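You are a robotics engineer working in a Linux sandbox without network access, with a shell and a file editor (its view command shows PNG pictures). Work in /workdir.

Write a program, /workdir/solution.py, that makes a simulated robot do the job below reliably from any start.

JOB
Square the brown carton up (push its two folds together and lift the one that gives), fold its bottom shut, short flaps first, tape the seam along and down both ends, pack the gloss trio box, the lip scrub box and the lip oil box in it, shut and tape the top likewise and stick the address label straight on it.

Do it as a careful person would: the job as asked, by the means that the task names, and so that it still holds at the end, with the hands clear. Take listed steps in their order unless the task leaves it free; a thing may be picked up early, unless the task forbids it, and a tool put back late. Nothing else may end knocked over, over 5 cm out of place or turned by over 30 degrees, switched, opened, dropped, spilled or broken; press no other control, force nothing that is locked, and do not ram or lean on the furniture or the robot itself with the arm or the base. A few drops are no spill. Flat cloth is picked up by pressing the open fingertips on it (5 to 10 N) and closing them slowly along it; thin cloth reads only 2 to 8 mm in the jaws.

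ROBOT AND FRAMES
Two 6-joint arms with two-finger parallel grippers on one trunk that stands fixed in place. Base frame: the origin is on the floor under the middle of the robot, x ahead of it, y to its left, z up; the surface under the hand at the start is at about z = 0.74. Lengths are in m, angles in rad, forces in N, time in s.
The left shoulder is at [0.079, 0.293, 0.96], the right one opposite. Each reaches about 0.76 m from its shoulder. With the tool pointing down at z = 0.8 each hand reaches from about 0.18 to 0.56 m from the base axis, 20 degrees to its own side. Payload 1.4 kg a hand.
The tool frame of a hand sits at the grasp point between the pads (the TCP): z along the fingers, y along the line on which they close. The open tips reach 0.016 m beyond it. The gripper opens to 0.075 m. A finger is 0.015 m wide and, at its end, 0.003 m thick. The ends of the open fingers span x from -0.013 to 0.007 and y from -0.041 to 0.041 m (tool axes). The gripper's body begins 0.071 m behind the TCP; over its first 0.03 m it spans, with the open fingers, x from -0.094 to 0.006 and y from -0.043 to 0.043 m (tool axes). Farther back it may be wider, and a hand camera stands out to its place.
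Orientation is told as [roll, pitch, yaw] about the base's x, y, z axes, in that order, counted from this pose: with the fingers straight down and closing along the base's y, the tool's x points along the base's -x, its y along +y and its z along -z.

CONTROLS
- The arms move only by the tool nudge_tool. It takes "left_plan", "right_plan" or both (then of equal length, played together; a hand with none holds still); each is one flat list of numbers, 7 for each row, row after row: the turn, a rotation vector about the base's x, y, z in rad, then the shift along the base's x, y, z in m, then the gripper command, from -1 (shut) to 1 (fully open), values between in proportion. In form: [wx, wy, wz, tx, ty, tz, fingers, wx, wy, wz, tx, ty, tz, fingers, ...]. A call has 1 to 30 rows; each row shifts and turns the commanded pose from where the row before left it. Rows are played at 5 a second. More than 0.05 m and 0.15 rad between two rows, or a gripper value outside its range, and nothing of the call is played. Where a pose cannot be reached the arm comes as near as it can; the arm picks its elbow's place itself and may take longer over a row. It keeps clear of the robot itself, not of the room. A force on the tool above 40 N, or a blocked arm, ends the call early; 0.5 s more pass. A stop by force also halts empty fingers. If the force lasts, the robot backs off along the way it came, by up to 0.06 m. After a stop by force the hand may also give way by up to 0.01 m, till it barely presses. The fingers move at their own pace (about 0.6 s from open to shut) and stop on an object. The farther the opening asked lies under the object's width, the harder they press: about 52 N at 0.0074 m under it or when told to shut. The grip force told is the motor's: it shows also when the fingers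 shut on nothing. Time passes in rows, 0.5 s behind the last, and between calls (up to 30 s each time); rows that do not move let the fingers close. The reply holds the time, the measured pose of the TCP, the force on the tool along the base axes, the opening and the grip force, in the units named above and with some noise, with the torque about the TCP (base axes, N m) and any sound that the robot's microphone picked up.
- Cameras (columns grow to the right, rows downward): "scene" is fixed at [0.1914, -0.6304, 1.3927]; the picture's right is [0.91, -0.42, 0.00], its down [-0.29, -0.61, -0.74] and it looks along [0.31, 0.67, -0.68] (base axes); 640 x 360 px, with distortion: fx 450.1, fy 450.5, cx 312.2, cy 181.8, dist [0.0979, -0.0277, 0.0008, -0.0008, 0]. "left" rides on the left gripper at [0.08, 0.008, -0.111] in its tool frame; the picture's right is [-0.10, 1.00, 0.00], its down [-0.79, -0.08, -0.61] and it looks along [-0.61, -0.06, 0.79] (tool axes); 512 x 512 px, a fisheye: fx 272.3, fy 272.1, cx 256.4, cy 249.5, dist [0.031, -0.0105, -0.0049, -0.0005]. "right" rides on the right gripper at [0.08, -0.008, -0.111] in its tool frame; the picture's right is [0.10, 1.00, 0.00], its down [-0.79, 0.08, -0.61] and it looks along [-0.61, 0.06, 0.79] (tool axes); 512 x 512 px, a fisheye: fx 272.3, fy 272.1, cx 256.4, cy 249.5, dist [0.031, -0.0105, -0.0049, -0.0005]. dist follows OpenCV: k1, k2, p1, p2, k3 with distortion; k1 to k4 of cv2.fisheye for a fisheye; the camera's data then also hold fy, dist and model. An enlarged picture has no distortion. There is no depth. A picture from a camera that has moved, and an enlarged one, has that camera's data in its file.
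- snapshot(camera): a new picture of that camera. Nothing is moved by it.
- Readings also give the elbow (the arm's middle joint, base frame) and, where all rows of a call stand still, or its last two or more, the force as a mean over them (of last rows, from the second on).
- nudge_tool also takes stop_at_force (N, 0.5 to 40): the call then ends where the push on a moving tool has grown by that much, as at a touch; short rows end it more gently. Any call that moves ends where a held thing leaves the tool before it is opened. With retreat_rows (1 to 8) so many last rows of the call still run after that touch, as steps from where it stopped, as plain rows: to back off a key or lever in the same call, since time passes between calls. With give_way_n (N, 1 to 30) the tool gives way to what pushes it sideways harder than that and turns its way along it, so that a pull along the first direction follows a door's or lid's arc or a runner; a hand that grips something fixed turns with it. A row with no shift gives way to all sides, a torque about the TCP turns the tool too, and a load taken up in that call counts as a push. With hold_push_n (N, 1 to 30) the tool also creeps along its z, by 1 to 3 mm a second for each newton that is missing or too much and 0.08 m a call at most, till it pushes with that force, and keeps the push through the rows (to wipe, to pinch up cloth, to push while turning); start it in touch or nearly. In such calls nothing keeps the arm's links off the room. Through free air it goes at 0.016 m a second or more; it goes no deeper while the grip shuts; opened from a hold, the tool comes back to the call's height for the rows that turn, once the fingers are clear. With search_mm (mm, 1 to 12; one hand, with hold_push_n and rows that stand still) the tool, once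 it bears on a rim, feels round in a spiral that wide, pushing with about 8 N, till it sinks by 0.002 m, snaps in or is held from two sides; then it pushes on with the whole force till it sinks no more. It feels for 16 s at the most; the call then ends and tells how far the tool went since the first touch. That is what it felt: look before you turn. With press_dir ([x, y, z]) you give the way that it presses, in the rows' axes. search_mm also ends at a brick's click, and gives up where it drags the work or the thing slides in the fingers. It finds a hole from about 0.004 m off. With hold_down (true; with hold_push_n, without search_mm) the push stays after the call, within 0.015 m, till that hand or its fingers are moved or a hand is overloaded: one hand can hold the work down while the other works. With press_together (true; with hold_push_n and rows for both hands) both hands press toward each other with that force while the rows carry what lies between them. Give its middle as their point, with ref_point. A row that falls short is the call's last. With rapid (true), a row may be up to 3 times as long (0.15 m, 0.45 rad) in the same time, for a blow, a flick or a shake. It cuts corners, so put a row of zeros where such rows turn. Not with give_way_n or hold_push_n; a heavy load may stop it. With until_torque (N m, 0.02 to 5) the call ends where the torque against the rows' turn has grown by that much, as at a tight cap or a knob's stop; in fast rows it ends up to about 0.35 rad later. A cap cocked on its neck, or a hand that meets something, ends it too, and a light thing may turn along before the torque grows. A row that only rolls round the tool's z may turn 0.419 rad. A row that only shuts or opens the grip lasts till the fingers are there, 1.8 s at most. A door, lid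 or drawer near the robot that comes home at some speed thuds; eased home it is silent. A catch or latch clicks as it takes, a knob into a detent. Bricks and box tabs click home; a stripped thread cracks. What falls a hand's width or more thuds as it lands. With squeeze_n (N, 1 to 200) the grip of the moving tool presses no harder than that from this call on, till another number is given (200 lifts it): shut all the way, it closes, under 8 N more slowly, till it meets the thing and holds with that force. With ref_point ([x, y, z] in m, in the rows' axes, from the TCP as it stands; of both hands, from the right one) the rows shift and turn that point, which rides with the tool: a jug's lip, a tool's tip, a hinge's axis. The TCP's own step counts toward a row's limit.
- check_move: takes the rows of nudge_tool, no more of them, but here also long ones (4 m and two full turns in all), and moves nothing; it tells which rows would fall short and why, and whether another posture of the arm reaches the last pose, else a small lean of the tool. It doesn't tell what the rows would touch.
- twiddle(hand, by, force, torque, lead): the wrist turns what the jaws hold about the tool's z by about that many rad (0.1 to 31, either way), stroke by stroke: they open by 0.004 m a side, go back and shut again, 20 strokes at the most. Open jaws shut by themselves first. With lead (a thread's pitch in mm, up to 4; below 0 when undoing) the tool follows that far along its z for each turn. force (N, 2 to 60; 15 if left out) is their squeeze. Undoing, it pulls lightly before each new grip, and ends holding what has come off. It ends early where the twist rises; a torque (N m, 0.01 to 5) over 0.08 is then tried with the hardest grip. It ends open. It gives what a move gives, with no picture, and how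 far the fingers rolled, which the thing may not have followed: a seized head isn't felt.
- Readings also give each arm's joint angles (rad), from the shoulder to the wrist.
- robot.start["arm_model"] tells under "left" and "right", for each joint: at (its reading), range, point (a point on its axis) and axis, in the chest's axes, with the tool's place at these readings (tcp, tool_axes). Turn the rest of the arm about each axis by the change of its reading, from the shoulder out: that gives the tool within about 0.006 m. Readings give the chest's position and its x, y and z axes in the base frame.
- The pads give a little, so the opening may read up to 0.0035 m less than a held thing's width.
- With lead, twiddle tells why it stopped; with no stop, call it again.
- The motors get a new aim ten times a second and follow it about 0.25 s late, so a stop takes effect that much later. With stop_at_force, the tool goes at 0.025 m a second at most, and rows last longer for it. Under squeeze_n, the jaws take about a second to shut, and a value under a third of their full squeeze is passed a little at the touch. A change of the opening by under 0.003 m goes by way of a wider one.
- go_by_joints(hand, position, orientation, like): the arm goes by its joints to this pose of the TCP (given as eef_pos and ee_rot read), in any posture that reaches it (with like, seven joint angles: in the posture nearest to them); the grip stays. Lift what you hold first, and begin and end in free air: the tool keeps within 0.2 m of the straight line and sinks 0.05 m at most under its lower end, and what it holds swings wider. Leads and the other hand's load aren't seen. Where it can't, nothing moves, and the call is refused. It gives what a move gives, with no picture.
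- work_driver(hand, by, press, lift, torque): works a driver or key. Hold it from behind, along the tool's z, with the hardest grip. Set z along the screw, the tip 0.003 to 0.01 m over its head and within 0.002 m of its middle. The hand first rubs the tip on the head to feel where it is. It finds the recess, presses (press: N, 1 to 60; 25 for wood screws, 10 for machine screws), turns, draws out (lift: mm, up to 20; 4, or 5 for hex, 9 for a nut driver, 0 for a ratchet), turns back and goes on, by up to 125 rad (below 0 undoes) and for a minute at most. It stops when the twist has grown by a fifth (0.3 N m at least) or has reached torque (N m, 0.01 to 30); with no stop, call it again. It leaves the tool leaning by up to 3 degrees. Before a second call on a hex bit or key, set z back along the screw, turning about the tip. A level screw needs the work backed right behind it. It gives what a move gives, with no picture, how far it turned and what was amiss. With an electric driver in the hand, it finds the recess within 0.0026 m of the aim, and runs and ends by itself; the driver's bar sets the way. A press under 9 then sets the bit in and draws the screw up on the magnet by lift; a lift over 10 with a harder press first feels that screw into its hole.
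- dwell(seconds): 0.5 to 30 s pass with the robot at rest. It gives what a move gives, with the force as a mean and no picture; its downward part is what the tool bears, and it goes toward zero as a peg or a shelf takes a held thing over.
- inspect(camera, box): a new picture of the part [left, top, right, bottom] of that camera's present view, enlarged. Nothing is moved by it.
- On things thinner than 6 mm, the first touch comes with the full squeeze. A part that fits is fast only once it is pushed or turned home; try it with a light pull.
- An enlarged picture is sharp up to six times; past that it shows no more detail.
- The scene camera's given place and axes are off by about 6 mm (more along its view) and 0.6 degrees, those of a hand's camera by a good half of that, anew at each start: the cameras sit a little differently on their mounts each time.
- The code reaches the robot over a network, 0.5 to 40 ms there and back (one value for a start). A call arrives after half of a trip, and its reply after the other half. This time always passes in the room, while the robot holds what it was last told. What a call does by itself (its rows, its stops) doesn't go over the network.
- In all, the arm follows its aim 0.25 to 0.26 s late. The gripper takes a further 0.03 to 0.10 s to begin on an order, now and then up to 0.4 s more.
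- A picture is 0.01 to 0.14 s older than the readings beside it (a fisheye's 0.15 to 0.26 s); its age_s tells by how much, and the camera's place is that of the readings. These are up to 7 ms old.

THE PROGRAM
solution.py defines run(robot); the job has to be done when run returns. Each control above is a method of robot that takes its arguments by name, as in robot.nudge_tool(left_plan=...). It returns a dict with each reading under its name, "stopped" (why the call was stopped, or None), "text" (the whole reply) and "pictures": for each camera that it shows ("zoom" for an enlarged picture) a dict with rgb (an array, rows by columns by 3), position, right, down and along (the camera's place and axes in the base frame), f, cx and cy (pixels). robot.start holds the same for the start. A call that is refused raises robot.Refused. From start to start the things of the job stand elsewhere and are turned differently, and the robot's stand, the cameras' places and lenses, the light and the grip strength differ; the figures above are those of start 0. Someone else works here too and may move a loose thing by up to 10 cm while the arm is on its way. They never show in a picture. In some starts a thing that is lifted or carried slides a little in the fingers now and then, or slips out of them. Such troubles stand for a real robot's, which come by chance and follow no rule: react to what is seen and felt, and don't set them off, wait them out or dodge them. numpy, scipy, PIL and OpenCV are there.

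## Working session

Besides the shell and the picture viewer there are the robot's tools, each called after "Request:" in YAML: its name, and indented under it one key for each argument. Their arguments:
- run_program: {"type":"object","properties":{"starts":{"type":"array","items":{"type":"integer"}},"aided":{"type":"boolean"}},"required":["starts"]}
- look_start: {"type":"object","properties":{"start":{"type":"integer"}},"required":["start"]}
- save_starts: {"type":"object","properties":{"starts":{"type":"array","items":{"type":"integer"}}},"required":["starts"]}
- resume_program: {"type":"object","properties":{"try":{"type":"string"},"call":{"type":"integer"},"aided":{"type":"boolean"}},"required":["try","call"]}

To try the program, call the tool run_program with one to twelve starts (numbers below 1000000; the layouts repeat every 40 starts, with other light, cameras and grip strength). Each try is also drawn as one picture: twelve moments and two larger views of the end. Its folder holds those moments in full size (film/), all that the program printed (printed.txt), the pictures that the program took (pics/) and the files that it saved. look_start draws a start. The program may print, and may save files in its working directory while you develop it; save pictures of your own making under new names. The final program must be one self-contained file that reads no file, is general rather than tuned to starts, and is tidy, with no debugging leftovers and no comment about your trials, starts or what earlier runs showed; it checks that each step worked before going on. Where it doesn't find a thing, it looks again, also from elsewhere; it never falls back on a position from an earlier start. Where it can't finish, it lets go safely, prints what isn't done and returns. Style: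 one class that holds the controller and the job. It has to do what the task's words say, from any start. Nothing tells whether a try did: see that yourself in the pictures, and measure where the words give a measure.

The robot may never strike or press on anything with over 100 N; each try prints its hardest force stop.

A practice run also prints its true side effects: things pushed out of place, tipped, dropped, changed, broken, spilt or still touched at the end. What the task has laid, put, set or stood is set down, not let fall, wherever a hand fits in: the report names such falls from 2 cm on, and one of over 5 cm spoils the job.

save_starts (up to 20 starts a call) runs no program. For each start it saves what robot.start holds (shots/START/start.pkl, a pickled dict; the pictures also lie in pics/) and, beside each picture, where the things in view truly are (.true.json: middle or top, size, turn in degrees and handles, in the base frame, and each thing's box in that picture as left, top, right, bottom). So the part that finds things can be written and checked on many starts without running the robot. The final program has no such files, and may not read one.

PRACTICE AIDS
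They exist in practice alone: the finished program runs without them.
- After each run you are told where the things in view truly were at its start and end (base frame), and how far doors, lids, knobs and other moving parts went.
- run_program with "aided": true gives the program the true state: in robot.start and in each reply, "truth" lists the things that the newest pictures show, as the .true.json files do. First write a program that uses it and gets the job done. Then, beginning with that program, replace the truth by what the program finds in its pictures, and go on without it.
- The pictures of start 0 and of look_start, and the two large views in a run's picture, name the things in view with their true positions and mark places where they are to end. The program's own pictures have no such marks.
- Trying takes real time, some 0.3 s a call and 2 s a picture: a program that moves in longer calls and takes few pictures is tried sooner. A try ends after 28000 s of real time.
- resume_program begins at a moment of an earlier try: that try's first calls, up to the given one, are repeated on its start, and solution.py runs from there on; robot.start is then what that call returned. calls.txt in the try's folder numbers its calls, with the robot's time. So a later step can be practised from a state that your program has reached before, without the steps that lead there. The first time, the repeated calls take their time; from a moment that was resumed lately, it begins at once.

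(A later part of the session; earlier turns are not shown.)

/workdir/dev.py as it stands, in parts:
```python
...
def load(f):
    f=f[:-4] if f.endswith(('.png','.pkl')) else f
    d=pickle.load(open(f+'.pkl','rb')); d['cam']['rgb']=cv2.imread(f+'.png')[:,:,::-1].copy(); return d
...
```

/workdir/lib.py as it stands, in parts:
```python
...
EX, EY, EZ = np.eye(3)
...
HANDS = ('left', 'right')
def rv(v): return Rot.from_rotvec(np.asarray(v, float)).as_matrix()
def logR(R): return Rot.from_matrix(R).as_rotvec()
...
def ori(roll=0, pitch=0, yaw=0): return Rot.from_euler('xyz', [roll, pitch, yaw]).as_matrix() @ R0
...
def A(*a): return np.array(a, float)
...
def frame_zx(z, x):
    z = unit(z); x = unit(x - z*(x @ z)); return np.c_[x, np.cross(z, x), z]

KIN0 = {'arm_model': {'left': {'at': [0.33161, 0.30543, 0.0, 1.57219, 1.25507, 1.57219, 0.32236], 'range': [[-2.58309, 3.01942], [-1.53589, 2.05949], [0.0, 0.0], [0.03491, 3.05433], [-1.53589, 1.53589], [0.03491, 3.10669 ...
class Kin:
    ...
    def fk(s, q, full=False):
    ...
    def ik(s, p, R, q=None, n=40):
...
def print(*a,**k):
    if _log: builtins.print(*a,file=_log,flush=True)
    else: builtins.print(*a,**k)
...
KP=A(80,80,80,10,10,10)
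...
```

View /workdir/v/a.png

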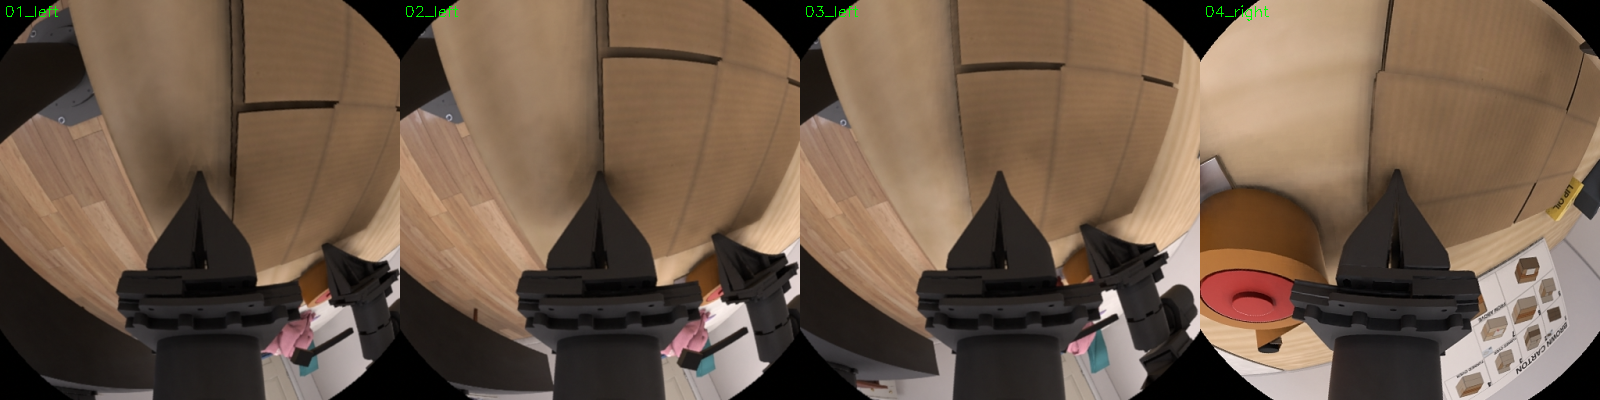

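```bash
cd /workdir; ls; cat lib.py; cat e4.py
```

```text
__pycache__
dev.py
e1.py
e2.py
e3.py
e4.py
lib.py
mk.sh
mont.py
pics
runs
shots
solution.py
start0
v
import numpy as np, cv2, json, pickle
from scipy.spatial.transform import Rotation as Rot
np.set_printoptions(precision=4, suppress=True, linewidth=200)
R0 = np.diag([-1., 1., -1.])
EX, EY, EZ = np.eye(3)
D = np.pi/180
HANDS = ('left', 'right')
def rv(v): return Rot.from_rotvec(np.asarray(v, float)).as_matrix()
def logR(R): return Rot.from_matrix(R).as_rotvec()
def unit(v): v = np.asarray(v, float); return v/np.linalg.norm(v)
def ori(roll=0, pitch=0, yaw=0): return Rot.from_euler('xyz', [roll, pitch, yaw]).as_matrix() @ R0
def rpy(R): return Rot.from_matrix(R @ R0).as_euler('xyz')
def A(*a): return np.array(a, float)
def frame_zy(z, y):
    z = unit(z); y = unit(y - z*(y @ z)); return np.c_[np.cross(y, z), y, z]
def frame_zx(z, x):
    z = unit(z); x = unit(x - z*(x @ z)); return np.c_[x, np.cross(z, x), z]

KIN0 = {'arm_model': {'left': {'at': [0.33161, 0.30543, 0.0, 1.57219, 1.25507, 1.57219, 0.32236], 'range': [[-2.58309, 3.01942], [-1.53589, 2.05949], [0.0, 0.0], [0.03491, 3.05433], [-1.53589, 1.53589], [0.03491, 3.10669], [-2.05949, 2.05949]], 'point': [[0.06, 0.3, -0.0409], [0.0789, 0.2935, 0.0], [0.0789, 0.2935, 0.0], [0.154, 0.2676, 0.2518], [0.3919, 0.1857, 0.235], [0.4299, 0.1727, 0.1613], [0.3929, 0.1855, 0.1257]], 'axis': [[0.0, 0.0, -1.0], [0.3255, 0.9455, 0.0], [0.0, 0.0, 0.0], [0.3255, 0.9455, 0.0], [0.3255, 0.9455, 0.0], [0.9455, -0.3255, 0.009], [-0.009, 0.0016, 1.0]], 'slides': [False, False, False, False, False, False, False], 'tcp': [0.3501, 0.1857, -0.0057], 'tool_axes': [[-0.9999, 0.0091, -0.009], [0.0091, 1.0, -0.0015], [0.009, -0.0016, -1.0]]}, 'right': {'at': [0.78418, 0.31817, 0.0, 1.55369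, 1.25768, 1.58877, 0.7669], 'range': [[-2.58309, 3.01942], [-1.53589, 2.05949], [0.0, 0.0], [0.03491, 3.05433], [-1.53589, 1.53589], [0.03491, 3.10669], [-2.05949, 2.05949]], 'point': [[0.06, -0.3, -0.0409], [0.0741, -0.2859, 0.0], [0.0741, -0.2859, 0.0], [0.1326, -0.2275, 0.2507], [0.3109, -0.0497, 0.2354], [0.3395, -0.0212, 0.1619], [0.3123, -0.0493, 0.1261]], 'axis': [[0.0, 0.0, 1.0], [-0.7062, 0.708, 0.0], [0.0, 0.0, 0.0], [-0.7062, 0.708, 0.0], [-0.7062, 0.708, 0.0], [-0.708, -0.7062, -0.012], [0.0212, -0.0043, -0.9998]], 'slides': [False, False, False, False, False, False, False], 'tcp': [0.2711, -0.0506, -0.0058], 'tool_axes': [[-0.9996, -0.0172, -0.0212], [-0.0171, 0.9998, -0.0046], [0.0212, -0.0043, -0.9998]]}}, 'chest axes': [[1.0, 0.0004, 0.0], [-0.0004, 1.0, 0.0], [0.0, 0.0, 1.0]], 'chest position': [-0.0001, -0.0001, 0.9599]}
class Kin:
    J = [0, 1, 3, 4, 5, 6]
    def __init__(s, start, hand):
        m = start['arm_model'][hand]
        C = np.array(start['chest axes']).T; c = np.array(start['chest position'])
        s.at = np.array(m['at'])[s.J]; s.lim = np.array(m['range'])[s.J]
        s.pt = np.array(m['point'])[s.J] @ C.T + c
        s.ax = np.array(m['axis'])[s.J] @ C.T; s.ax /= np.linalg.norm(s.ax, axis=1)[:, None]
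        s.p = C @ np.array(m['tcp']) + c
        s.R = Rot.from_matrix(C @ np.array(m['tool_axes']).T).as_matrix()
    def fk(s, q, full=False):
        R = np.eye(3); t = np.zeros(3); P = []; Ax = []
        for i in range(6):
            P.append(R @ s.pt[i] + t); Ax.append(R @ s.ax[i])
            Ri = cv2.Rodrigues(s.ax[i]*(q[i]-s.at[i]))[0]
            t = R @ (s.pt[i] - Ri @ s.pt[i]) + t; R = R @ Ri
        p = R @ s.p + t; R = R @ s.R
        if not full: return p, R
        P = np.array(P); Ax = np.array(Ax)
        return p, R, np.vstack([np.cross(Ax, p-P).T, Ax.T]), P
    def ik(s, p, R, q=None, n=40):
        q = s.at.copy() if q is None else np.array(q, float)
        W = A(1, 1, 1, .2, .2, .2)
        for _ in range(n):
            p1, R1, J, _ = s.fk(q, True)
            e = np.r_[p-p1, cv2.Rodrigues(R @ R1.T)[0].ravel()]*W
            if e @ e < 1e-9: break
            J = J*W[:, None]
            d = J.T @ np.linalg.solve(J @ J.T + 1e-4*np.eye(6), e)
            q = np.clip(q + d*min(1, .4/np.abs(d).max()), s.lim[:, 0], s.lim[:, 1])
        return q, np.linalg.norm(e)

def project(cam, P):
    P = np.asarray(P, float) - cam['position']
    x, y, z = P @ cam['right'], P @ cam['down'], P @ cam['along']
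    m = cam.get('model'); k = cam.get('dist')
    if m == 'fisheye':
        r = np.hypot(x, y) + 1e-12; t = np.arctan2(r, z); t2 = t*t
        g = t*(1+t2*(k[0]+t2*(k[1]+t2*(k[2]+t2*k[3]))))/r
        x, y = x*g, y*g
    else:
        x, y = x/z, y/z
        if m == 'radial':
            r2 = x*x+y*y; g = 1+r2*(k[0]+r2*(k[1]+r2*k[4]))
            x, y = x*g+2*k[2]*x*y+k[3]*(r2+2*x*x), y*g+k[2]*(r2+2*y*y)+2*k[3]*x*y
    return np.stack([cam['cx']+cam['f']*x, cam['cy']+cam.get('fy', cam['f'])*y], -1)
def rays(cam, px):
    px = np.asarray(px, float)
    x = (px[..., 0]-cam['cx'])/cam['f']; y = (px[..., 1]-cam['cy'])/cam.get('fy', cam['f'])
    m = cam.get('model'); k = cam.get('dist'); z = np.ones_like(x)
    if m == 'fisheye':
        r = np.hypot(x, y)+1e-12; t = r.copy()
        for _ in range(8):
            t2 = t*t; t = r/(1+t2*(k[0]+t2*(k[1]+t2*(k[2]+t2*k[3]))))
        x, y, z = x/r*np.sin(t), y/r*np.sin(t), np.cos(t)
    elif m == 'radial':
        x0, y0 = x, y
        for _ in range(8):
            r2 = x*x+y*y; g = 1+r2*(k[0]+r2*(k[1]+r2*k[4]))
            x, y = (x0-2*k[2]*x*y-k[3]*(r2+2*x*x))/g, (y0-k[2]*(r2+2*y*y)-2*k[3]*x*y)/g
    d = x[..., None]*np.asarray(cam['right'])+y[..., None]*np.asarray(cam['down'])+z[..., None]*np.asarray(cam['along'])
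    return d/np.linalg.norm(d, axis=-1, keepdims=True)
def on_plane(cam, px, z):
    d = rays(cam, px); o = np.asarray(cam['position'])
    return o + d*((z-o[2])/d[..., 2])[..., None]

class Base:
    def __init__(s, robot):
        s.r = robot; s.last = robot.start; s.truth = {}; s.log = []; s.n = 0
        s.cmd = {h: s.pose(h) for h in HANDS}
        s.grip = {h: s.last[h+'_grip_width']/0.0375-1 if s.last[h+'_grasp_force'] < 2 else -1. for h in HANDS}
        s.grip = {h: float(np.clip(g, -1, 1)) for h, g in s.grip.items()}
        s.take(robot.start)
        s.kin = {h: Kin(KIN0 if 'arm_model' not in robot.start else robot.start, h) for h in HANDS}
    def qcmd(s, h): return s.kin[h].ik(*s.cmd[h], s.q(h))[0]
    def goto(s, left=None, right=None, **opt):
        paths = {}
        for h, wp in (('left', left), ('right', right)):
            if wp is None: continue
            k = s.kin[h]; q0 = s.qcmd(h); q1, e = k.ik(wp[0], wp[1], q0)
            if e > 1e-3: q1, e = k.ik(wp[0], wp[1])
            if e > 1e-3: print('UNREACHABLE', h, wp[0], q1, e)
            paths[h] = (q0, q1, wp[2] if len(wp) > 2 else None)
        n = max(2, int(max(np.abs(a-b).max() for a, b, _ in paths.values())/.12)+1)
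        return s.move(**{h: [(*s.kin[h].fk(a+(b-a)*t), g) for t in np.linspace(0, 1, n+1)[1:]] for h, (a, b, g) in paths.items()}, **{'v': .24, 'w': .74, **opt})
    def take(s, r):
        if 'left_eef_pos' in r: s.last = r
        for t in r.get('truth', []) or []: s.truth[t['name']] = t
        return r
    def pose(s, h): return np.array(s.last[h+'_eef_pos']), ori(*s.last[h+'_ee_rot'])
    def q(s, h): return np.array(s.last[h+'_joint angles'])[Kin.J]
    def force(s, h): return np.array(s.last[h+'_force'])
    def move(s, left=None, right=None, v=0.2, w=0.7, hold=0, **opt):
        """each: list of (p, R[, grip]) waypoints, equal in number"""
        paths = {h: (p if isinstance(p, list) else [p]) for h, p in (('left', left), ('right', right)) if p is not None}
        n = max(len(p) for p in paths.values())
        rows = {h: [] for h in paths}; cur = {h: s.cmd[h] for h in paths}; poses = {h: [] for h in paths}
        for i in range(n):
            seg = {}
            for h, path in paths.items():
                wp = path[min(i, len(path)-1)]
                p = cur[h][0] if wp[0] is None else np.array(wp[0], float); R = cur[h][1] if wp[1] is None else wp[1]
                if len(wp) > 2 and wp[2] is not None: s.grip[h] = float(wp[2])
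                seg[h] = (p-cur[h][0], logR(R @ cur[h][1].T))
            k = max(1, *(int(np.ceil(max(np.linalg.norm(d)/min(v/5, .049), np.linalg.norm(a)/min(w/5, .148))-1e-6)) for d, a in seg.values()))
            for h, (d, a) in seg.items():
                for j in range(k):
                    rows[h].append([*(a/k), *(d/k), s.grip[h]])
                    cur[h] = (cur[h][0]+d/k, rv(a/k) @ cur[h][1]); poses[h].append(cur[h])
        for h in paths:
            rows[h] += [[0]*6+[s.grip[h]]]*hold; poses[h] += [cur[h]]*hold
        N = len(rows[h])
        for i in range(0, N, 30):
            r = s.take(s.r.nudge_tool(**{h+'_plan': [float(x) for row in rows[h][i:i+30] for x in row] for h in paths}, **opt))
            for h in paths: s.cmd[h] = poses[h][min(i+30, N)-1]
            if r['stopped'] or 'out of reach' in r['text']:
                print('   STOP', r['stopped'])
                for h in paths: s.cmd[h] = s.pose(h)
                break
        for l in r['text'].split('\n'):
            if not l.startswith(('time_s', 'left_', 'right_', 'chest', 'left joints', 'right joints', 'truth')): print('   TXT', l[:300])
        return r
    def show(s, tag='', hands=HANDS):
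        for h in hands:
            p, R = s.pose(h)
            print(f"{tag} t={s.last['time_s']} {h[0]} p{p} err{np.round((p-s.cmd[h][0])*1e3, 1)} rerr{np.round(logR(R @ s.cmd[h][1].T)/D, 1)} F{s.force(h)} g{s.last[h+'_grip_width']}")
    def snap(s, cam, name=None):
        r = s.take(s.r.snapshot(camera=cam)); p = r['pictures'][cam]
        return s.keep(p, name, cam)
    def keep(s, p, name, cam):
        s.n += 1
        name = f"{s.n:02d}_{name or cam}"
        cv2.imwrite(name+'.png', p['rgb'][:, :, ::-1])
        pickle.dump(dict(cam={k: v for k, v in p.items() if k != 'rgb'}, which=cam, last={k: v for k, v in s.last.items() if k not in ('pictures', 'text')}, truth=dict(s.truth), cmd=dict(s.cmd)), open(name+'.pkl', 'wb'))
        return p
    def zoom(s, cam, box, name=None):
        r = s.take(s.r.inspect(camera=cam, box=[int(b) for b in box])); return s.keep(r['pictures']['zoom'], name, cam)
    def angles(s):
        return ' '.join(f"{''.join(x[0] for x in n.split()[2:])}={t['now']:.0f}" for n, t in sorted(s.truth.items()) if 'now' in t)
import builtins
_log=open('log.txt','w') if __name__!='lib' else None
def print(*a,**k):
    if _log: builtins.print(*a,file=_log,flush=True)
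    else: builtins.print(*a,**k)
def carton_true(truth):
    t=truth['brown carton inside']; y=t['yaw']*D
    R=np.c_[A(np.cos(y),np.sin(y),0),A(-np.sin(y),np.cos(y),0),EZ]
    p=np.array(t['top'])+R[:,1]*.045; p[2]=.74
    return p,R
def tip(p,R,g=None): return (p-R[:,2]*.016,R,g)
def brief(s,tag,hands=HANDS):
    o=tag+' '
    for h in hands:
        p,R=s.pose(h); o+=f"{h[0]}:{np.round(p,3)} e{np.round((p-s.cmd[h][0])*1e3).astype(int)} F{np.round(s.force(h)).astype(int)} "
    t=s.truth['brown carton inside']
    print(o, s.angles().replace('-0','0'), t['top'],t['yaw'])
def jlog(s,tag):
    for h in HANDS:
        q=s.q(h); J=s.kin[h].fk(q,True)[2]
        print('  J',h[0],np.round((q-s.qcmd(h))/D,1),np.round(J.T@np.r_[s.force(h),s.last[h+'_moment']],2))
KP=A(80,80,80,10,10,10)
def ff(s,h,wp,F,at=A(0,0,.016)):
    p,R=wp[:2]; k=s.kin[h]; q,e=k.ik(p,R,s.q(h)); J=k.fk(q,True)[2]
    if e>1e-3: print('UNREACH',h,p,e)
    q=q+J.T@np.r_[F,np.cross(R@at,F)]/KP
    if np.any(q<k.lim[:,0]) or np.any(q>k.lim[:,1]): print('FFLIM',h,q)
    return (*k.fk(np.clip(q,k.lim[:,0]+.01,k.lim[:,1]-.01)),wp[2] if len(wp)>2 else None)
def run(robot):
    s=Base(robot)
    c,C=carton_true(s.truth); u,w=C[:,0],C[:,1]
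    def P(a,b,z): return c+C@A(a,b,z)
    def RL(a): return rv(u*a*D)@frame_zx(-EZ,-u)
    def RR(a): return rv(w*a*D)@frame_zx(-EZ,-w)
    print(RL(20)[:,2],w)
    s.goto(left=tip(P(.10,-.16,.06),RL(15),-1),right=tip(P(.25,0.02,.08),RR(25),-1),hold=2)
    s.move(left=tip(P(.10,-.15,-.008),RL(15)),right=tip(P(.25,0.02,-.015),RR(25)),v=.08,hold=2); brief(s,'down'); s.snap('left')
    s.move(left=ff(s,'left',tip(P(.13,-.14,.0),RL(15)),0*w),v=.04,hold=2); brief(s,'side')
    s.move(left=ff(s,'left',tip(P(.13,-.13,.0),RL(15)),4*w),v=.04,hold=2); brief(s,'push'); s.snap('left')
    for a in (15,30,45):
        s.move(left=ff(s,'left',tip(P(.13,-.05-.08*np.cos(a*D),.01+.08*np.sin(a*D)),RL(15)),3*w),v=.04,hold=2); brief(s,f'lift {a}')
    s.snap('left'); s.snap('right')
    s.move(left=tip(P(.13,-.16,.06),RL(15)),v=.04,hold=2); brief(s,'away')
    s.take(robot.dwell(seconds=10)); brief(s,'wait')
```

View /workdir/start0/pics/000_scene.png

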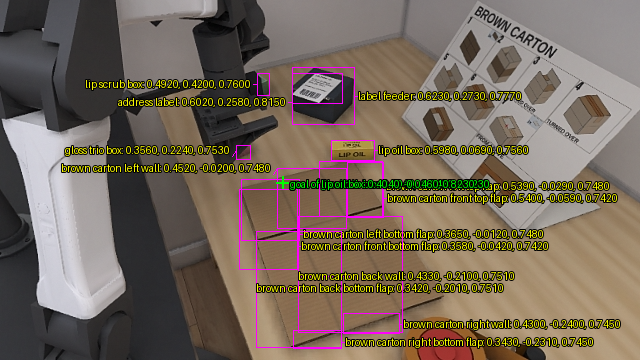

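```bash
cd /workdir; ls runs; for r in 009 012; do echo == $r; cut -c1-260 runs/${r}_start0/log.txt 2>/dev/null| grep -v '  J' | head -24; done; cat e3.py; python3 - <<'E'
import json
t=json.load(open('shots/0/pics/000_scene.true.json'))
t=t if isinstance(t,list) else t.get('things',t)
for x in t:
    if 'carton' in x['name'] and 'flap' not in x['name']: print({k:v for k,v in x.items() if k!='box'})
E
```

```text
003_start0
004_start28
005_start0
005_start10
006_start0
007_start0
008_start0
009_start0
010_start26
011_start26
012_start26
013_start0
== 009
down l:[0.472 0.084 0.756] e[ 9  4 16] F[2 0 2] r:[ 0.42  -0.342  0.762] e[ 2  0 21] F[-1  0  8]  bbf=0 btf=0 bw=178 fbf=0 ftf=0 lbf=0 ltf=0 lw=2 rbf=0 rtf=0 rw=2 [0.404, -0.046, 0.823] -96.0
push 0 l:[0.467 0.075 0.753] e[ 6  7 13] F[-5  4  4] r:[ 0.422 -0.337  0.756] e[  2 -11   8] F[-1 -4  6]  bbf=0 btf=0 bw=178 fbf=0 ftf=0 lbf=0 ltf=0 lw=2 rbf=0 rtf=0 rw=2 [0.404, -0.046, 0.823] -96.0
push 0.01 l:[0.466 0.071 0.753] e[ 6 13 13] F[-5  6  7] r:[ 0.422 -0.336  0.756] e[  1 -20   8] F[ 1 -6  8]  bbf=0 btf=0 bw=178 fbf=0 ftf=0 lbf=0 ltf=0 lw=2 rbf=0 rtf=0 rw=2 [0.404, -0.046, 0.823] -96.0
push 0.02 l:[0.466 0.06  0.753] e[ 6 12 13] F[-8  5  5] r:[ 0.422 -0.334  0.755] e[  0 -29   8] F[ 1 -7  8]  bbf=0 btf=0 bw=178 fbf=0 ftf=0 lbf=0 ltf=0 lw=2 rbf=0 rtf=0 rw=2 [0.404, -0.046, 0.823] -96.0
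push 0.03 l:[0.465 0.052 0.753] e[ 7 14 14] F[-6  7  5] r:[ 0.423 -0.328  0.756] e[  0 -33   8] F[ 1 -8  6]  bbf=0 btf=0 bw=178 fbf=0 ftf=0 lbf=0 ltf=0 lw=2 rbf=0 rtf=0 rw=2 [0.404, -0.053, 0.824] -96.0
arc 5 l:[0.465 0.052 0.753] e[ 7 14 14] F[-6  7  5] r:[ 0.422 -0.327  0.76 ] e[ -1 -33 -15] F[ 3 -8 -3]  bbf=0 btf=0 bw=178 fbf=0 ftf=0 lbf=0 ltf=0 lw=2 rbf=0 rtf=0 rw=2 [0.404, -0.053, 0.824] -96.0
arc 10 l:[0.465 0.052 0.753] e[ 7 14 14] F[-6  7  5] r:[ 0.418 -0.328  0.767] e[ -5 -33 -19] F[ 1 -6 -3]  bbf=0 btf=0 bw=178 fbf=0 ftf=0 lbf=0 ltf=0 lw=2 rbf=0 rtf=0 rw=2 [0.403, -0.05, 0.826] -96.0
arc 15 l:[0.465 0.052 0.753] e[ 7 12 14] F[-6  7  4] r:[ 0.416 -0.328  0.776] e[ -7 -33 -21] F[-1 -6 -3]  bbf=0 btf=0 bw=178 fbf=0 ftf=0 lbf=0 ltf=0 lw=2 rbf=0 rtf=0 rw=2 [0.403, -0.048, 0.829] -97.0
arc 20 l:[0.465 0.053 0.753] e[ 7 10 14] F[-4  5  5] r:[ 0.415 -0.327  0.783] e[ -8 -34 -24] F[-1 -7 -3]  bbf=0 btf=0 bw=178 fbf=0 ftf=0 lbf=0 ltf=0 lw=2 rbf=0 rtf=0 rw=2 [0.403, -0.046, 0.831] -97.0
arc 30 l:[0.466 0.054 0.754] e[ 7  6 14] F[1 4 5] r:[ 0.418 -0.326  0.802] e[ -6 -39 -27] F[-1 -9 -2]  bbf=0 btf=0 bw=178 fbf=0 ftf=0 lbf=0 ltf=0 lw=2 rbf=0 rtf=0 rw=2 [0.404, -0.041, 0.836] -96.0
arc 45 l:[0.468 0.061 0.753] e[ 8  5 13] F[3 2 6] r:[ 0.426 -0.315  0.836] e[  1 -40 -23] F[-3 -9  1]  bbf=0 btf=0 bw=178 fbf=0 ftf=0 lbf=0 ltf=0 lw=2 rbf=0 rtf=0 rw=2 [0.409, -0.026, 0.845] -96.0
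arc 60 l:[0.468 0.062 0.754] e[ 8  6 14] F[3 3 7] r:[ 0.435 -0.305  0.864] e[  7 -56 -24] F[  0 -16   1]  bbf=0 btf=0 bw=178 fbf=0 ftf=0 lbf=0 ltf=0 lw=2 rbf=0 rtf=0 rw=2 [0.412, -0.018, 0.852] -94.0
arc 75 l:[0.469 0.065 0.754] e[ 9  9 14] F[3 3 6] r:[ 0.434 -0.22   0.896] e[ 2 -7 -7] F[ 5 -4  2]  bbf=0 btf=0 bw=178 fbf=0 ftf=0 lbf=0 ltf=0 lw=2 rbf=0 rtf=0 rw=2 [0.414, 0.02, 0.871] -96.0
arc 90 l:[0.469 0.065 0.753] e[ 9  9 14] F[4 2 5] r:[ 0.441 -0.198  0.921] e[  5 -23  13] F[  2 -13   7]  bbf=0 btf=0 bw=178 fbf=0 ftf=0 lbf=0 ltf=0 lw=2 rbf=0 rtf=0 rw=2 [0.416, 0.03, 0.874] -95.0
arc 100 l:[0.469 0.065 0.753] e[ 9 10 13] F[3 3 6] r:[ 0.451 -0.179  0.941] e[ 12 -30  35] F[  1 -18  14]  bbf=0 btf=0 bw=178 fbf=0 ftf=0 lbf=0 ltf=0 lw=2 rbf=0 rtf=0 rw=2 [0.418, 0.038, 0.877] -94.0
back 90 l:[0.469 0.065 0.753] e[ 9  9 14] F[2 4 7] r:[ 0.451 -0.184  0.938] e[15 -9 38] F[-1 -9 11]  bbf=0 btf=0 bw=178 fbf=0 ftf=0 lbf=0 ltf=0 lw=2 rbf=0 rtf=0 rw=2 [0.415, 0.036, 0.875] -94.0
back 80 l:[0.469 0.065 0.754] e[ 9  9 14] F[2 3 6] r:[ 0.442 -0.203  0.917] e[ 9 -2 19] F[ 0 -3  5]  bbf=0 btf=0 bw=178 fbf=0 ftf=0 lbf=0 ltf=0 lw=2 rbf=0 rtf=0 rw=2 [0.414, 0.028, 0.873] -95.0
back 70 l:[0.469 0.065 0.754] e[ 9  9 14] F[3 4 7] r:[ 0.434 -0.224  0.898] e[3 2 7] F[-3  2  0]  bbf=0 btf=0 bw=178 fbf=0 ftf=0 lbf=0 ltf=0 lw=2 rbf=0 rtf=0 rw=2 [0.413, 0.02, 0.87] -96.0
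back 60 l:[0.469 0.065 0.754] e[ 9  9 14] F[3 3 6] r:[ 0.428 -0.246  0.884] e[0 3 4] F[-7  2  0]  bbf=0 btf=0 bw=178 fbf=0 ftf=0 lbf=0 ltf=0 lw=2 rbf=0 rtf=0 rw=2 [0.412, 0.011, 0.866] -96.0
   STOP None
   TXT right hand out of reach, approached as far as the arm can: row 4 (row 4: joint 4 at its end (1 is at the shoulder); short by 0.023 m and 0.0 rad)
away l:[0.469 0.064 0.754] e[ 9  8 14] F[2 3 6] r:[ 0.42  -0.342  0.943] e[0 0 0] F[-7  4 -2]  bbf=0 btf=0 bw=178 fbf=0 ftf=0 lbf=0 ltf=0 lw=2 rbf=0 rtf=0 rw=2 [0.41, -0.045, 0.824] -94.0
wait l:[0.469 0.064 0.754] e[ 9  8 14] F[2 3 5] r:[ 0.419 -0.342  0.943] e[-1  0  0] F[-5  3 -1]  bbf=0 btf=0 bw=178 fbf=0 ftf=0 lbf=0 ltf=0 lw=2 rbf=0 rtf=0 rw=2 [0.41, -0.045, 0.824] -94.0
== 012
def run(robot):
    s=Base(robot)
    c,C=carton_true(s.truth); u,w=C[:,0],C[:,1]
    def P(a,b,z): return c+C@A(a,b,z)
    def RL(a): return rv(w*-a*D)@frame_zx(-EZ,-w)
    def RR(a): return rv(w*a*D)@frame_zx(-EZ,-w)
    s.goto(left=tip(P(-.14,0,.06),RL(15),-1),right=tip(P(.30,0,.08),RR(15),-1),hold=2)
    s.move(left=tip(P(-.135,0,-.015),RL(15)),right=tip(P(.295,0,-.015),RR(15)),v=.08,hold=2); brief(s,'down')
    for F,z,a,b in ((8,-.005,15,15),(14,0,15,15),(14,.02,15,15),(20,.03,15,15),(20,.03,12,12),(20,.03,9,9),(20,.03,6,6),(20,.03,3,3),(20,.03,0,0),(20,.03,-3,-3),(20,.03,-6,-6)):
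        r=s.move(left=ff(s,'left',tip(P(-.113,0,-.012),RL(a)),F*unit(u+EZ*max(z-.02,0)/.38)),right=ff(s,'right',tip(P(.275,0,z),RR(b)),-F*unit(u+EZ*max(z-.02,0)/.38)),v=.03,w=.15,hold=2); brief(s,f'push {F} {a} {np.arcsin(s.pose("left")[1][:,2]@u)/D:.1f} {-np.arcsin(s.pose("right")[1][:,2]@u)/D:.1f}')
        if r['stopped'] or s.truth['brown carton left wall']['now']>20: break
    s.snap('right'); s.snap('left')
{'name': 'brown carton', 'centre': [0.449, -0.05, 0.742], 'size': [0.22, 0.101, 0.004], 'yaw': -96.0, 'tilt': 0, 'foot_top_z': [0.74, 0.743]}
{'name': 'brown carton inside', 'top': [0.404, -0.046, 0.823], 'size': [0.208, 0.148], 'yaw': -96.0}
{'name': 'brown carton left wall', 'centre': [0.452, -0.02, 0.748], 'moves': 'turns', 'axis': [-1.0, 0.1, 0.0], 'pivot': [0.444, -0.1, 0.749], 'now': 2.0, 'shut_open': [90.0, 0.0]}
{'name': 'brown carton back wall', 'centre': [0.433, -0.21, 0.751], 'moves': 'turns', 'axis': [-1.0, 0.1, 0.0], 'pivot': [0.423, -0.319, 0.749], 'now': 178.0, 'shut_open': [90.0, 0.0]}
{'name': 'brown carton right wall', 'centre': [0.43, -0.24, 0.745], 'moves': 'turns', 'axis': [-1.0, 0.1, 0.0], 'pivot': [0.438, -0.16, 0.743], 'now': 2.0, 'shut_open': [90.0, 0.0]}
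```

```bash
cd /workdir; tail -5 runs/013_start0/calls.txt | cut -c1-200; ls runs/013_start0/ runs/013_start0/pics
python3 - <<'E'
s=open('lib.py').read()
a=s.index('class Base:'); 
head=s[:a]
body='''KP=A(80,80,80,10,10,10)
FRIC=A(.5,1.25,1.15,1.3,1.05,.95)*D
class W:
    """waypoint: TCP pose, grip, force that the tool is to exert (at tool point 'at')"""
    def __init__(s,p=None,R=None,g=None,F=None,q=None): s.p,s.R,s.g,s.F,s.q=p,R,g,F,q
def tip(p,R,g=None,F=None): return W(p-R[:,2]*.016,R,g,F)
class Base:
    def __init__(s, robot):
        s.r = robot; s.last = robot.start; s.truth = {}; s.n = 0
        s.take(robot.start)
        s.kin = {h: Kin(KIN0 if 'arm_model' not in robot.start else robot.start, h) for h in HANDS}
        s.grip = {h: float(np.clip(s.last[h+'_grip_width']/0.0375-1,-1,1)) if s.last[h+'_grasp_force'] < 2 else -1. for h in HANDS}
        s.cmd={}; s.des={}; s.sgn={}; s.F={}; s.bias={h:np.zeros(6) for h in HANDS}; s.load={h:(0.,A(0,0,0)) for h in HANDS}
        for h in HANDS: s.sync(h)
    def sync(s,h):
        s.cmd[h]=s.pose(h); s.des[h]=s.kin[h].ik(*s.pose(h),s.q(h))[0]; s.sgn[h]=np.zeros(6); s.F[h]=np.zeros(3)
    def take(s, r):
        if 'left_eef_pos' in r: s.last = r
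        for t in r.get('truth', []) or []: s.truth[t['name']] = t
        return r
    def pose(s, h): return np.array(s.last[h+'_eef_pos']), ori(*s.last[h+'_ee_rot'])
    def want(s,h): return s.kin[h].fk(s.des[h])
    def q(s, h): return s.kin[h].ik(*s.pose(h),np.array(s.last[h+'_joint angles'])[Kin.J])[0]
    def force(s, h): return np.array(s.last[h+'_force'])
    def aim(s,h,q,sgn,F):
        k=s.kin[h]; p,R,J,_=k.fk(q,True); m,at=s.load[h]
        tau=J.T@(np.r_[F,np.cross(R[:,2]*.016,F)]+m*np.r_[EZ,np.cross(R@at,EZ)])
        return k.fk(np.clip(q+s.bias[h]+FRIC*sgn+tau/KP,k.lim[:,0]+.005,k.lim[:,1]-.005))
    def move(s, left=None, right=None, v=0.2, w=0.7, hold=1, **opt):
        paths = {h: (p if isinstance(p, list) else [p]) for h, p in (('left', left), ('right', right)) if p is not None}
        cur={h:(s.des[h],s.sgn[h],s.F[h],s.grip[h]) for h in paths}; steps=[]
        for i in range(max(map(len,paths.values()))):
            seg={}; n=1
            for h,path in paths.items():
                wp=path[min(i,len(path)-1)]; q0,_,F0,g0=cur[h]; p0,R0_=s.kin[h].fk(q0)
                if wp.q is not None:
                    p,R=s.kin[h].fk(wp.q); n=max(n,np.abs(wp.q-q0).max()/(w/5))
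                else: p=p0 if wp.p is None else np.array(wp.p,float); R=R0_ if wp.R is None else wp.R
                a=logR(R@R0_.T); F=np.zeros(3) if wp.F is None else np.array(wp.F,float)
                seg[h]=(wp,q0,p0,R0_,p-p0,a,F0,F,g0 if wp.g is None else float(wp.g))
                n=max(n,np.linalg.norm(p-p0)/(v/5),np.linalg.norm(a)/(w/5),np.linalg.norm(F-F0)/4)
            n=int(np.ceil(n-1e-6))
            for t in np.arange(1,n+1)/n:
                for h,(wp,q0,p0,R0_,d,a,F0,F,g) in seg.items():
                    if wp.q is not None: q=q0+(wp.q-q0)*t
                    else:
                        q,e=s.kin[h].ik(p0+d*t,rv(a*t)@R0_,cur[h][0])
                        if e>2e-3: print('UNREACH',h,p0+d*t,round(e,4),np.round(q/D))
                    cur[h]=(q,np.clip(cur[h][1]+(q-cur[h][0])/(.15*D),-1,1),F0+(F-F0)*t,g)
                steps.append(dict(cur))
        return s.play(steps+[steps[-1]]*hold,**opt)
    def play(s,steps,**opt):
        rows=[]; cmd={h:s.cmd[h] for h in steps[0]}
        for st in steps:
            d={}
            for h,(q,sgn,F,g) in st.items():
                p,R=s.aim(h,q,sgn,F); d[h]=np.r_[logR(R@cmd[h][1].T),p-cmd[h][0]]
            n=int(max(max(np.linalg.norm(x[:3])/.149,np.linalg.norm(x[3:])/.0495) for x in d.values()))+1
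            for _ in range(n):
                cmd={h:(cmd[h][0]+x[3:]/n,rv(x[:3]/n)@cmd[h][1]) for h,x in d.items()}
                rows.append(({h:[*map(float,x/n),st[h][3]] for h,x in d.items()},cmd,st))
        for i in range(0,len(rows),30):
            part=rows[i:i+30]
            r=s.take(s.r.nudge_tool(**{h+'_plan':[x for row in part for x in row[0][h]] for h in cmd},**opt))
            for h in cmd:
                s.cmd[h]=part[-1][1][h]; s.des[h],s.sgn[h],s.F[h],s.grip[h]=part[-1][2][h]
            for l in r['text'].split('\\n'):
                if not l.startswith(('time_s', 'left_', 'right_', 'chest', 'left joints', 'right joints', 'truth')): print('   TXT', l[:300])
            if r['stopped'] or 'out of reach' in r['text']:
                print('   STOP', r['stopped'])
                for h in cmd: s.sync(h)
                break
        return r
    def solve(s,h,wp):
        k=s.kin[h]; q,e=k.ik(wp.p,wp.R,s.des[h])
        if e>1e-3: q,e=k.ik(wp.p,wp.R)
        if e>1e-3: print('UNREACHABLE',h,wp.p,np.round(q/D),e)
        return W(g=wp.g,F=wp.F,q=q)
    def goto(s,left=None,right=None,**opt):
        return s.move(**{h:[s.solve(h,x) for x in (wp if isinstance(wp,list) else [wp])] for h,wp in (('left',left),('right',right)) if wp is not None},**{'v':.22,'w':.65,**opt})
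    def settle(s,*hands,tol=.0015,n=4):
        for _ in range(n):
            st={}
            for h in hands:
                e=s.des[h]-s.q(h); lever=np.linalg.norm(s.kin[h].fk(s.des[h],True)[2][:3],axis=0)
                if np.linalg.norm(s.pose(h)[0]-s.want(h)[0])<tol and np.abs(e).max()<.8*D: continue
                go=np.abs(e)*np.maximum(lever,.08)>tol*.35
                s.bias[h]=s.bias[h]+e*go
                st[h]=(s.des[h],np.where(go,np.sign(e),s.sgn[h]),s.F[h],s.grip[h])
            if not st: break
            s.play([st]*2)
    def snap(s, cam, name=None):
        r = s.take(s.r.snapshot(camera=cam)); p = r['pictures'][cam]
        return s.keep(p, name, cam)
    def keep(s, p, name, cam):
        s.n += 1
        name = f"{s.n:02d}_{name or cam}"
        cv2.imwrite(name+'.png', p['rgb'][:, :, ::-1])
        pickle.dump(dict(cam={k: v for k, v in p.items() if k != 'rgb'}, which=cam, last={k: v for k, v in s.last.items() if k not in ('pictures', 'text')}, truth=dict(s.truth), cmd=dict(s.cmd)), open(name+'.pkl', 'wb'))
        return p
    def zoom(s, cam, box, name=None):
        r = s.take(s.r.inspect(camera=cam, box=[int(b) for b in box])); return s.keep(r['pictures']['zoom'], name, cam)
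    def angles(s):
        return ' '.join(f"{''.join(x[0] for x in n.split()[2:])}={t['now']:.0f}" for n, t in sorted(s.truth.items()) if 'now' in t and abs(t['now'])>.5 and 'back wall' not in n and 'left wall' not in n)
import builtins
_log=open('log.txt','w') if not __name__.startswith('lib') else None
def print(*a,**k):
    if _log: builtins.print(*a,file=_log,flush=True)
    else: builtins.print(*a,**k)
def carton_true(truth):
    t=truth['brown carton inside']; y=t['yaw']*D
    R=np.c_[A(np.cos(y),np.sin(y),0),A(-np.sin(y),np.cos(y),0),EZ]
    p=np.array(t['top'])+R[:,1]*.045; p[2]=.74
    return p,R
def I(x): return ','.join(str(int(round(v))) for v in x)
def brief(s,tag,hands=HANDS):
    o=tag+' '
    for h in hands:
        p,R=s.pose(h); o+=f"{h[0]}:{I(p*1e3)} e{I((p-s.want(h)[0])*1e3)} F{I(s.force(h))} "
    t=s.truth.get('brown carton inside',dict(top=[0],yaw=0))
    print(o, s.angles(), I(A(*t['top'])*1e3),t['yaw'])
def jlog(s,tag,hands=HANDS):
    print(tag,*[f"{h[0]} e{I((s.pose(h)[0]-s.want(h)[0])*1e3)} q{I((s.q(h)-s.des[h])/D*10)} b{I(s.bias[h]/D*10)}" for h in hands])
'''
open('lib2.py','w').write(head+body)
E
cat > mk.sh <<'E'
#!/bin/sh
cat lib2.py "$@" > solution.py
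E
cat > e5.py <<'E'
def run(robot):
    s=Base(robot)
    c,C=carton_true(s.truth); u,w=C[:,0],C[:,1]
    def P(a,b,z): return c+C@A(a,b,z)
    RL=rv(w*25*D)@frame_zx(-EZ,-w)
    if RL[:,2]@u<0: RL=rv(w*-25*D)@frame_zx(-EZ,-w)
    def RR(a): return rv(u*a*D)@frame_zx(-EZ,u)
    print(RL[:,2],RR(15)[:,2])
    s.goto(left=tip(P(.07,0.0,.06),RL,-1),right=tip(P(.2,-.16,.06),RR(15),-1)); jlog(s,'goto')
    for i in range(3): s.settle(*HANDS,n=1); jlog(s,'settle')
    s.move(left=tip(P(.07,0.0,.012),RL,F=-6*EZ),right=tip(P(.2,-.15,.0),RR(15),F=-2*EZ),v=.06); brief(s,'down')
    s.move(right=tip(P(.2,-.13,.0),RR(15),F=-2*EZ+2*w),v=.04); brief(s,'push')
    for a in (15,30,45):
        s.move(right=tip(P(.2,-.05-.08*np.cos(a*D),.08*np.sin(a*D)),RR(15),F=2*w),v=.04); brief(s,f'lift {a}')
    s.snap('right')
    s.move(right=tip(P(.2,-.16,.04),RR(15)),v=.04); brief(s,'away')
    s.take(robot.dwell(seconds=5)); brief(s,'wait')
E
./mk.sh e5.py
```

```text
9 15.5 s nudge_tool
10 15.5 s snapshot
11 15.5 s snapshot
12 18.3 s nudge_tool
13 28.8 s dwell
runs/013_start0/:
01_left.pkl
01_left.png
02_left.pkl
02_left.png
03_left.pkl
03_left.png
04_right.pkl
04_right.png
calls.txt
film
film.png
log.txt
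pics
printed.txt
solution.py

runs/013_start0/pics:
000_left.json
000_left.png
000_right.json
000_right.png
000_scene.json
000_scene.png
004_left.json
004_left.png
007_left.json
007_left.png
012_left.json
012_left.png
013_right.json
013_right.png
```

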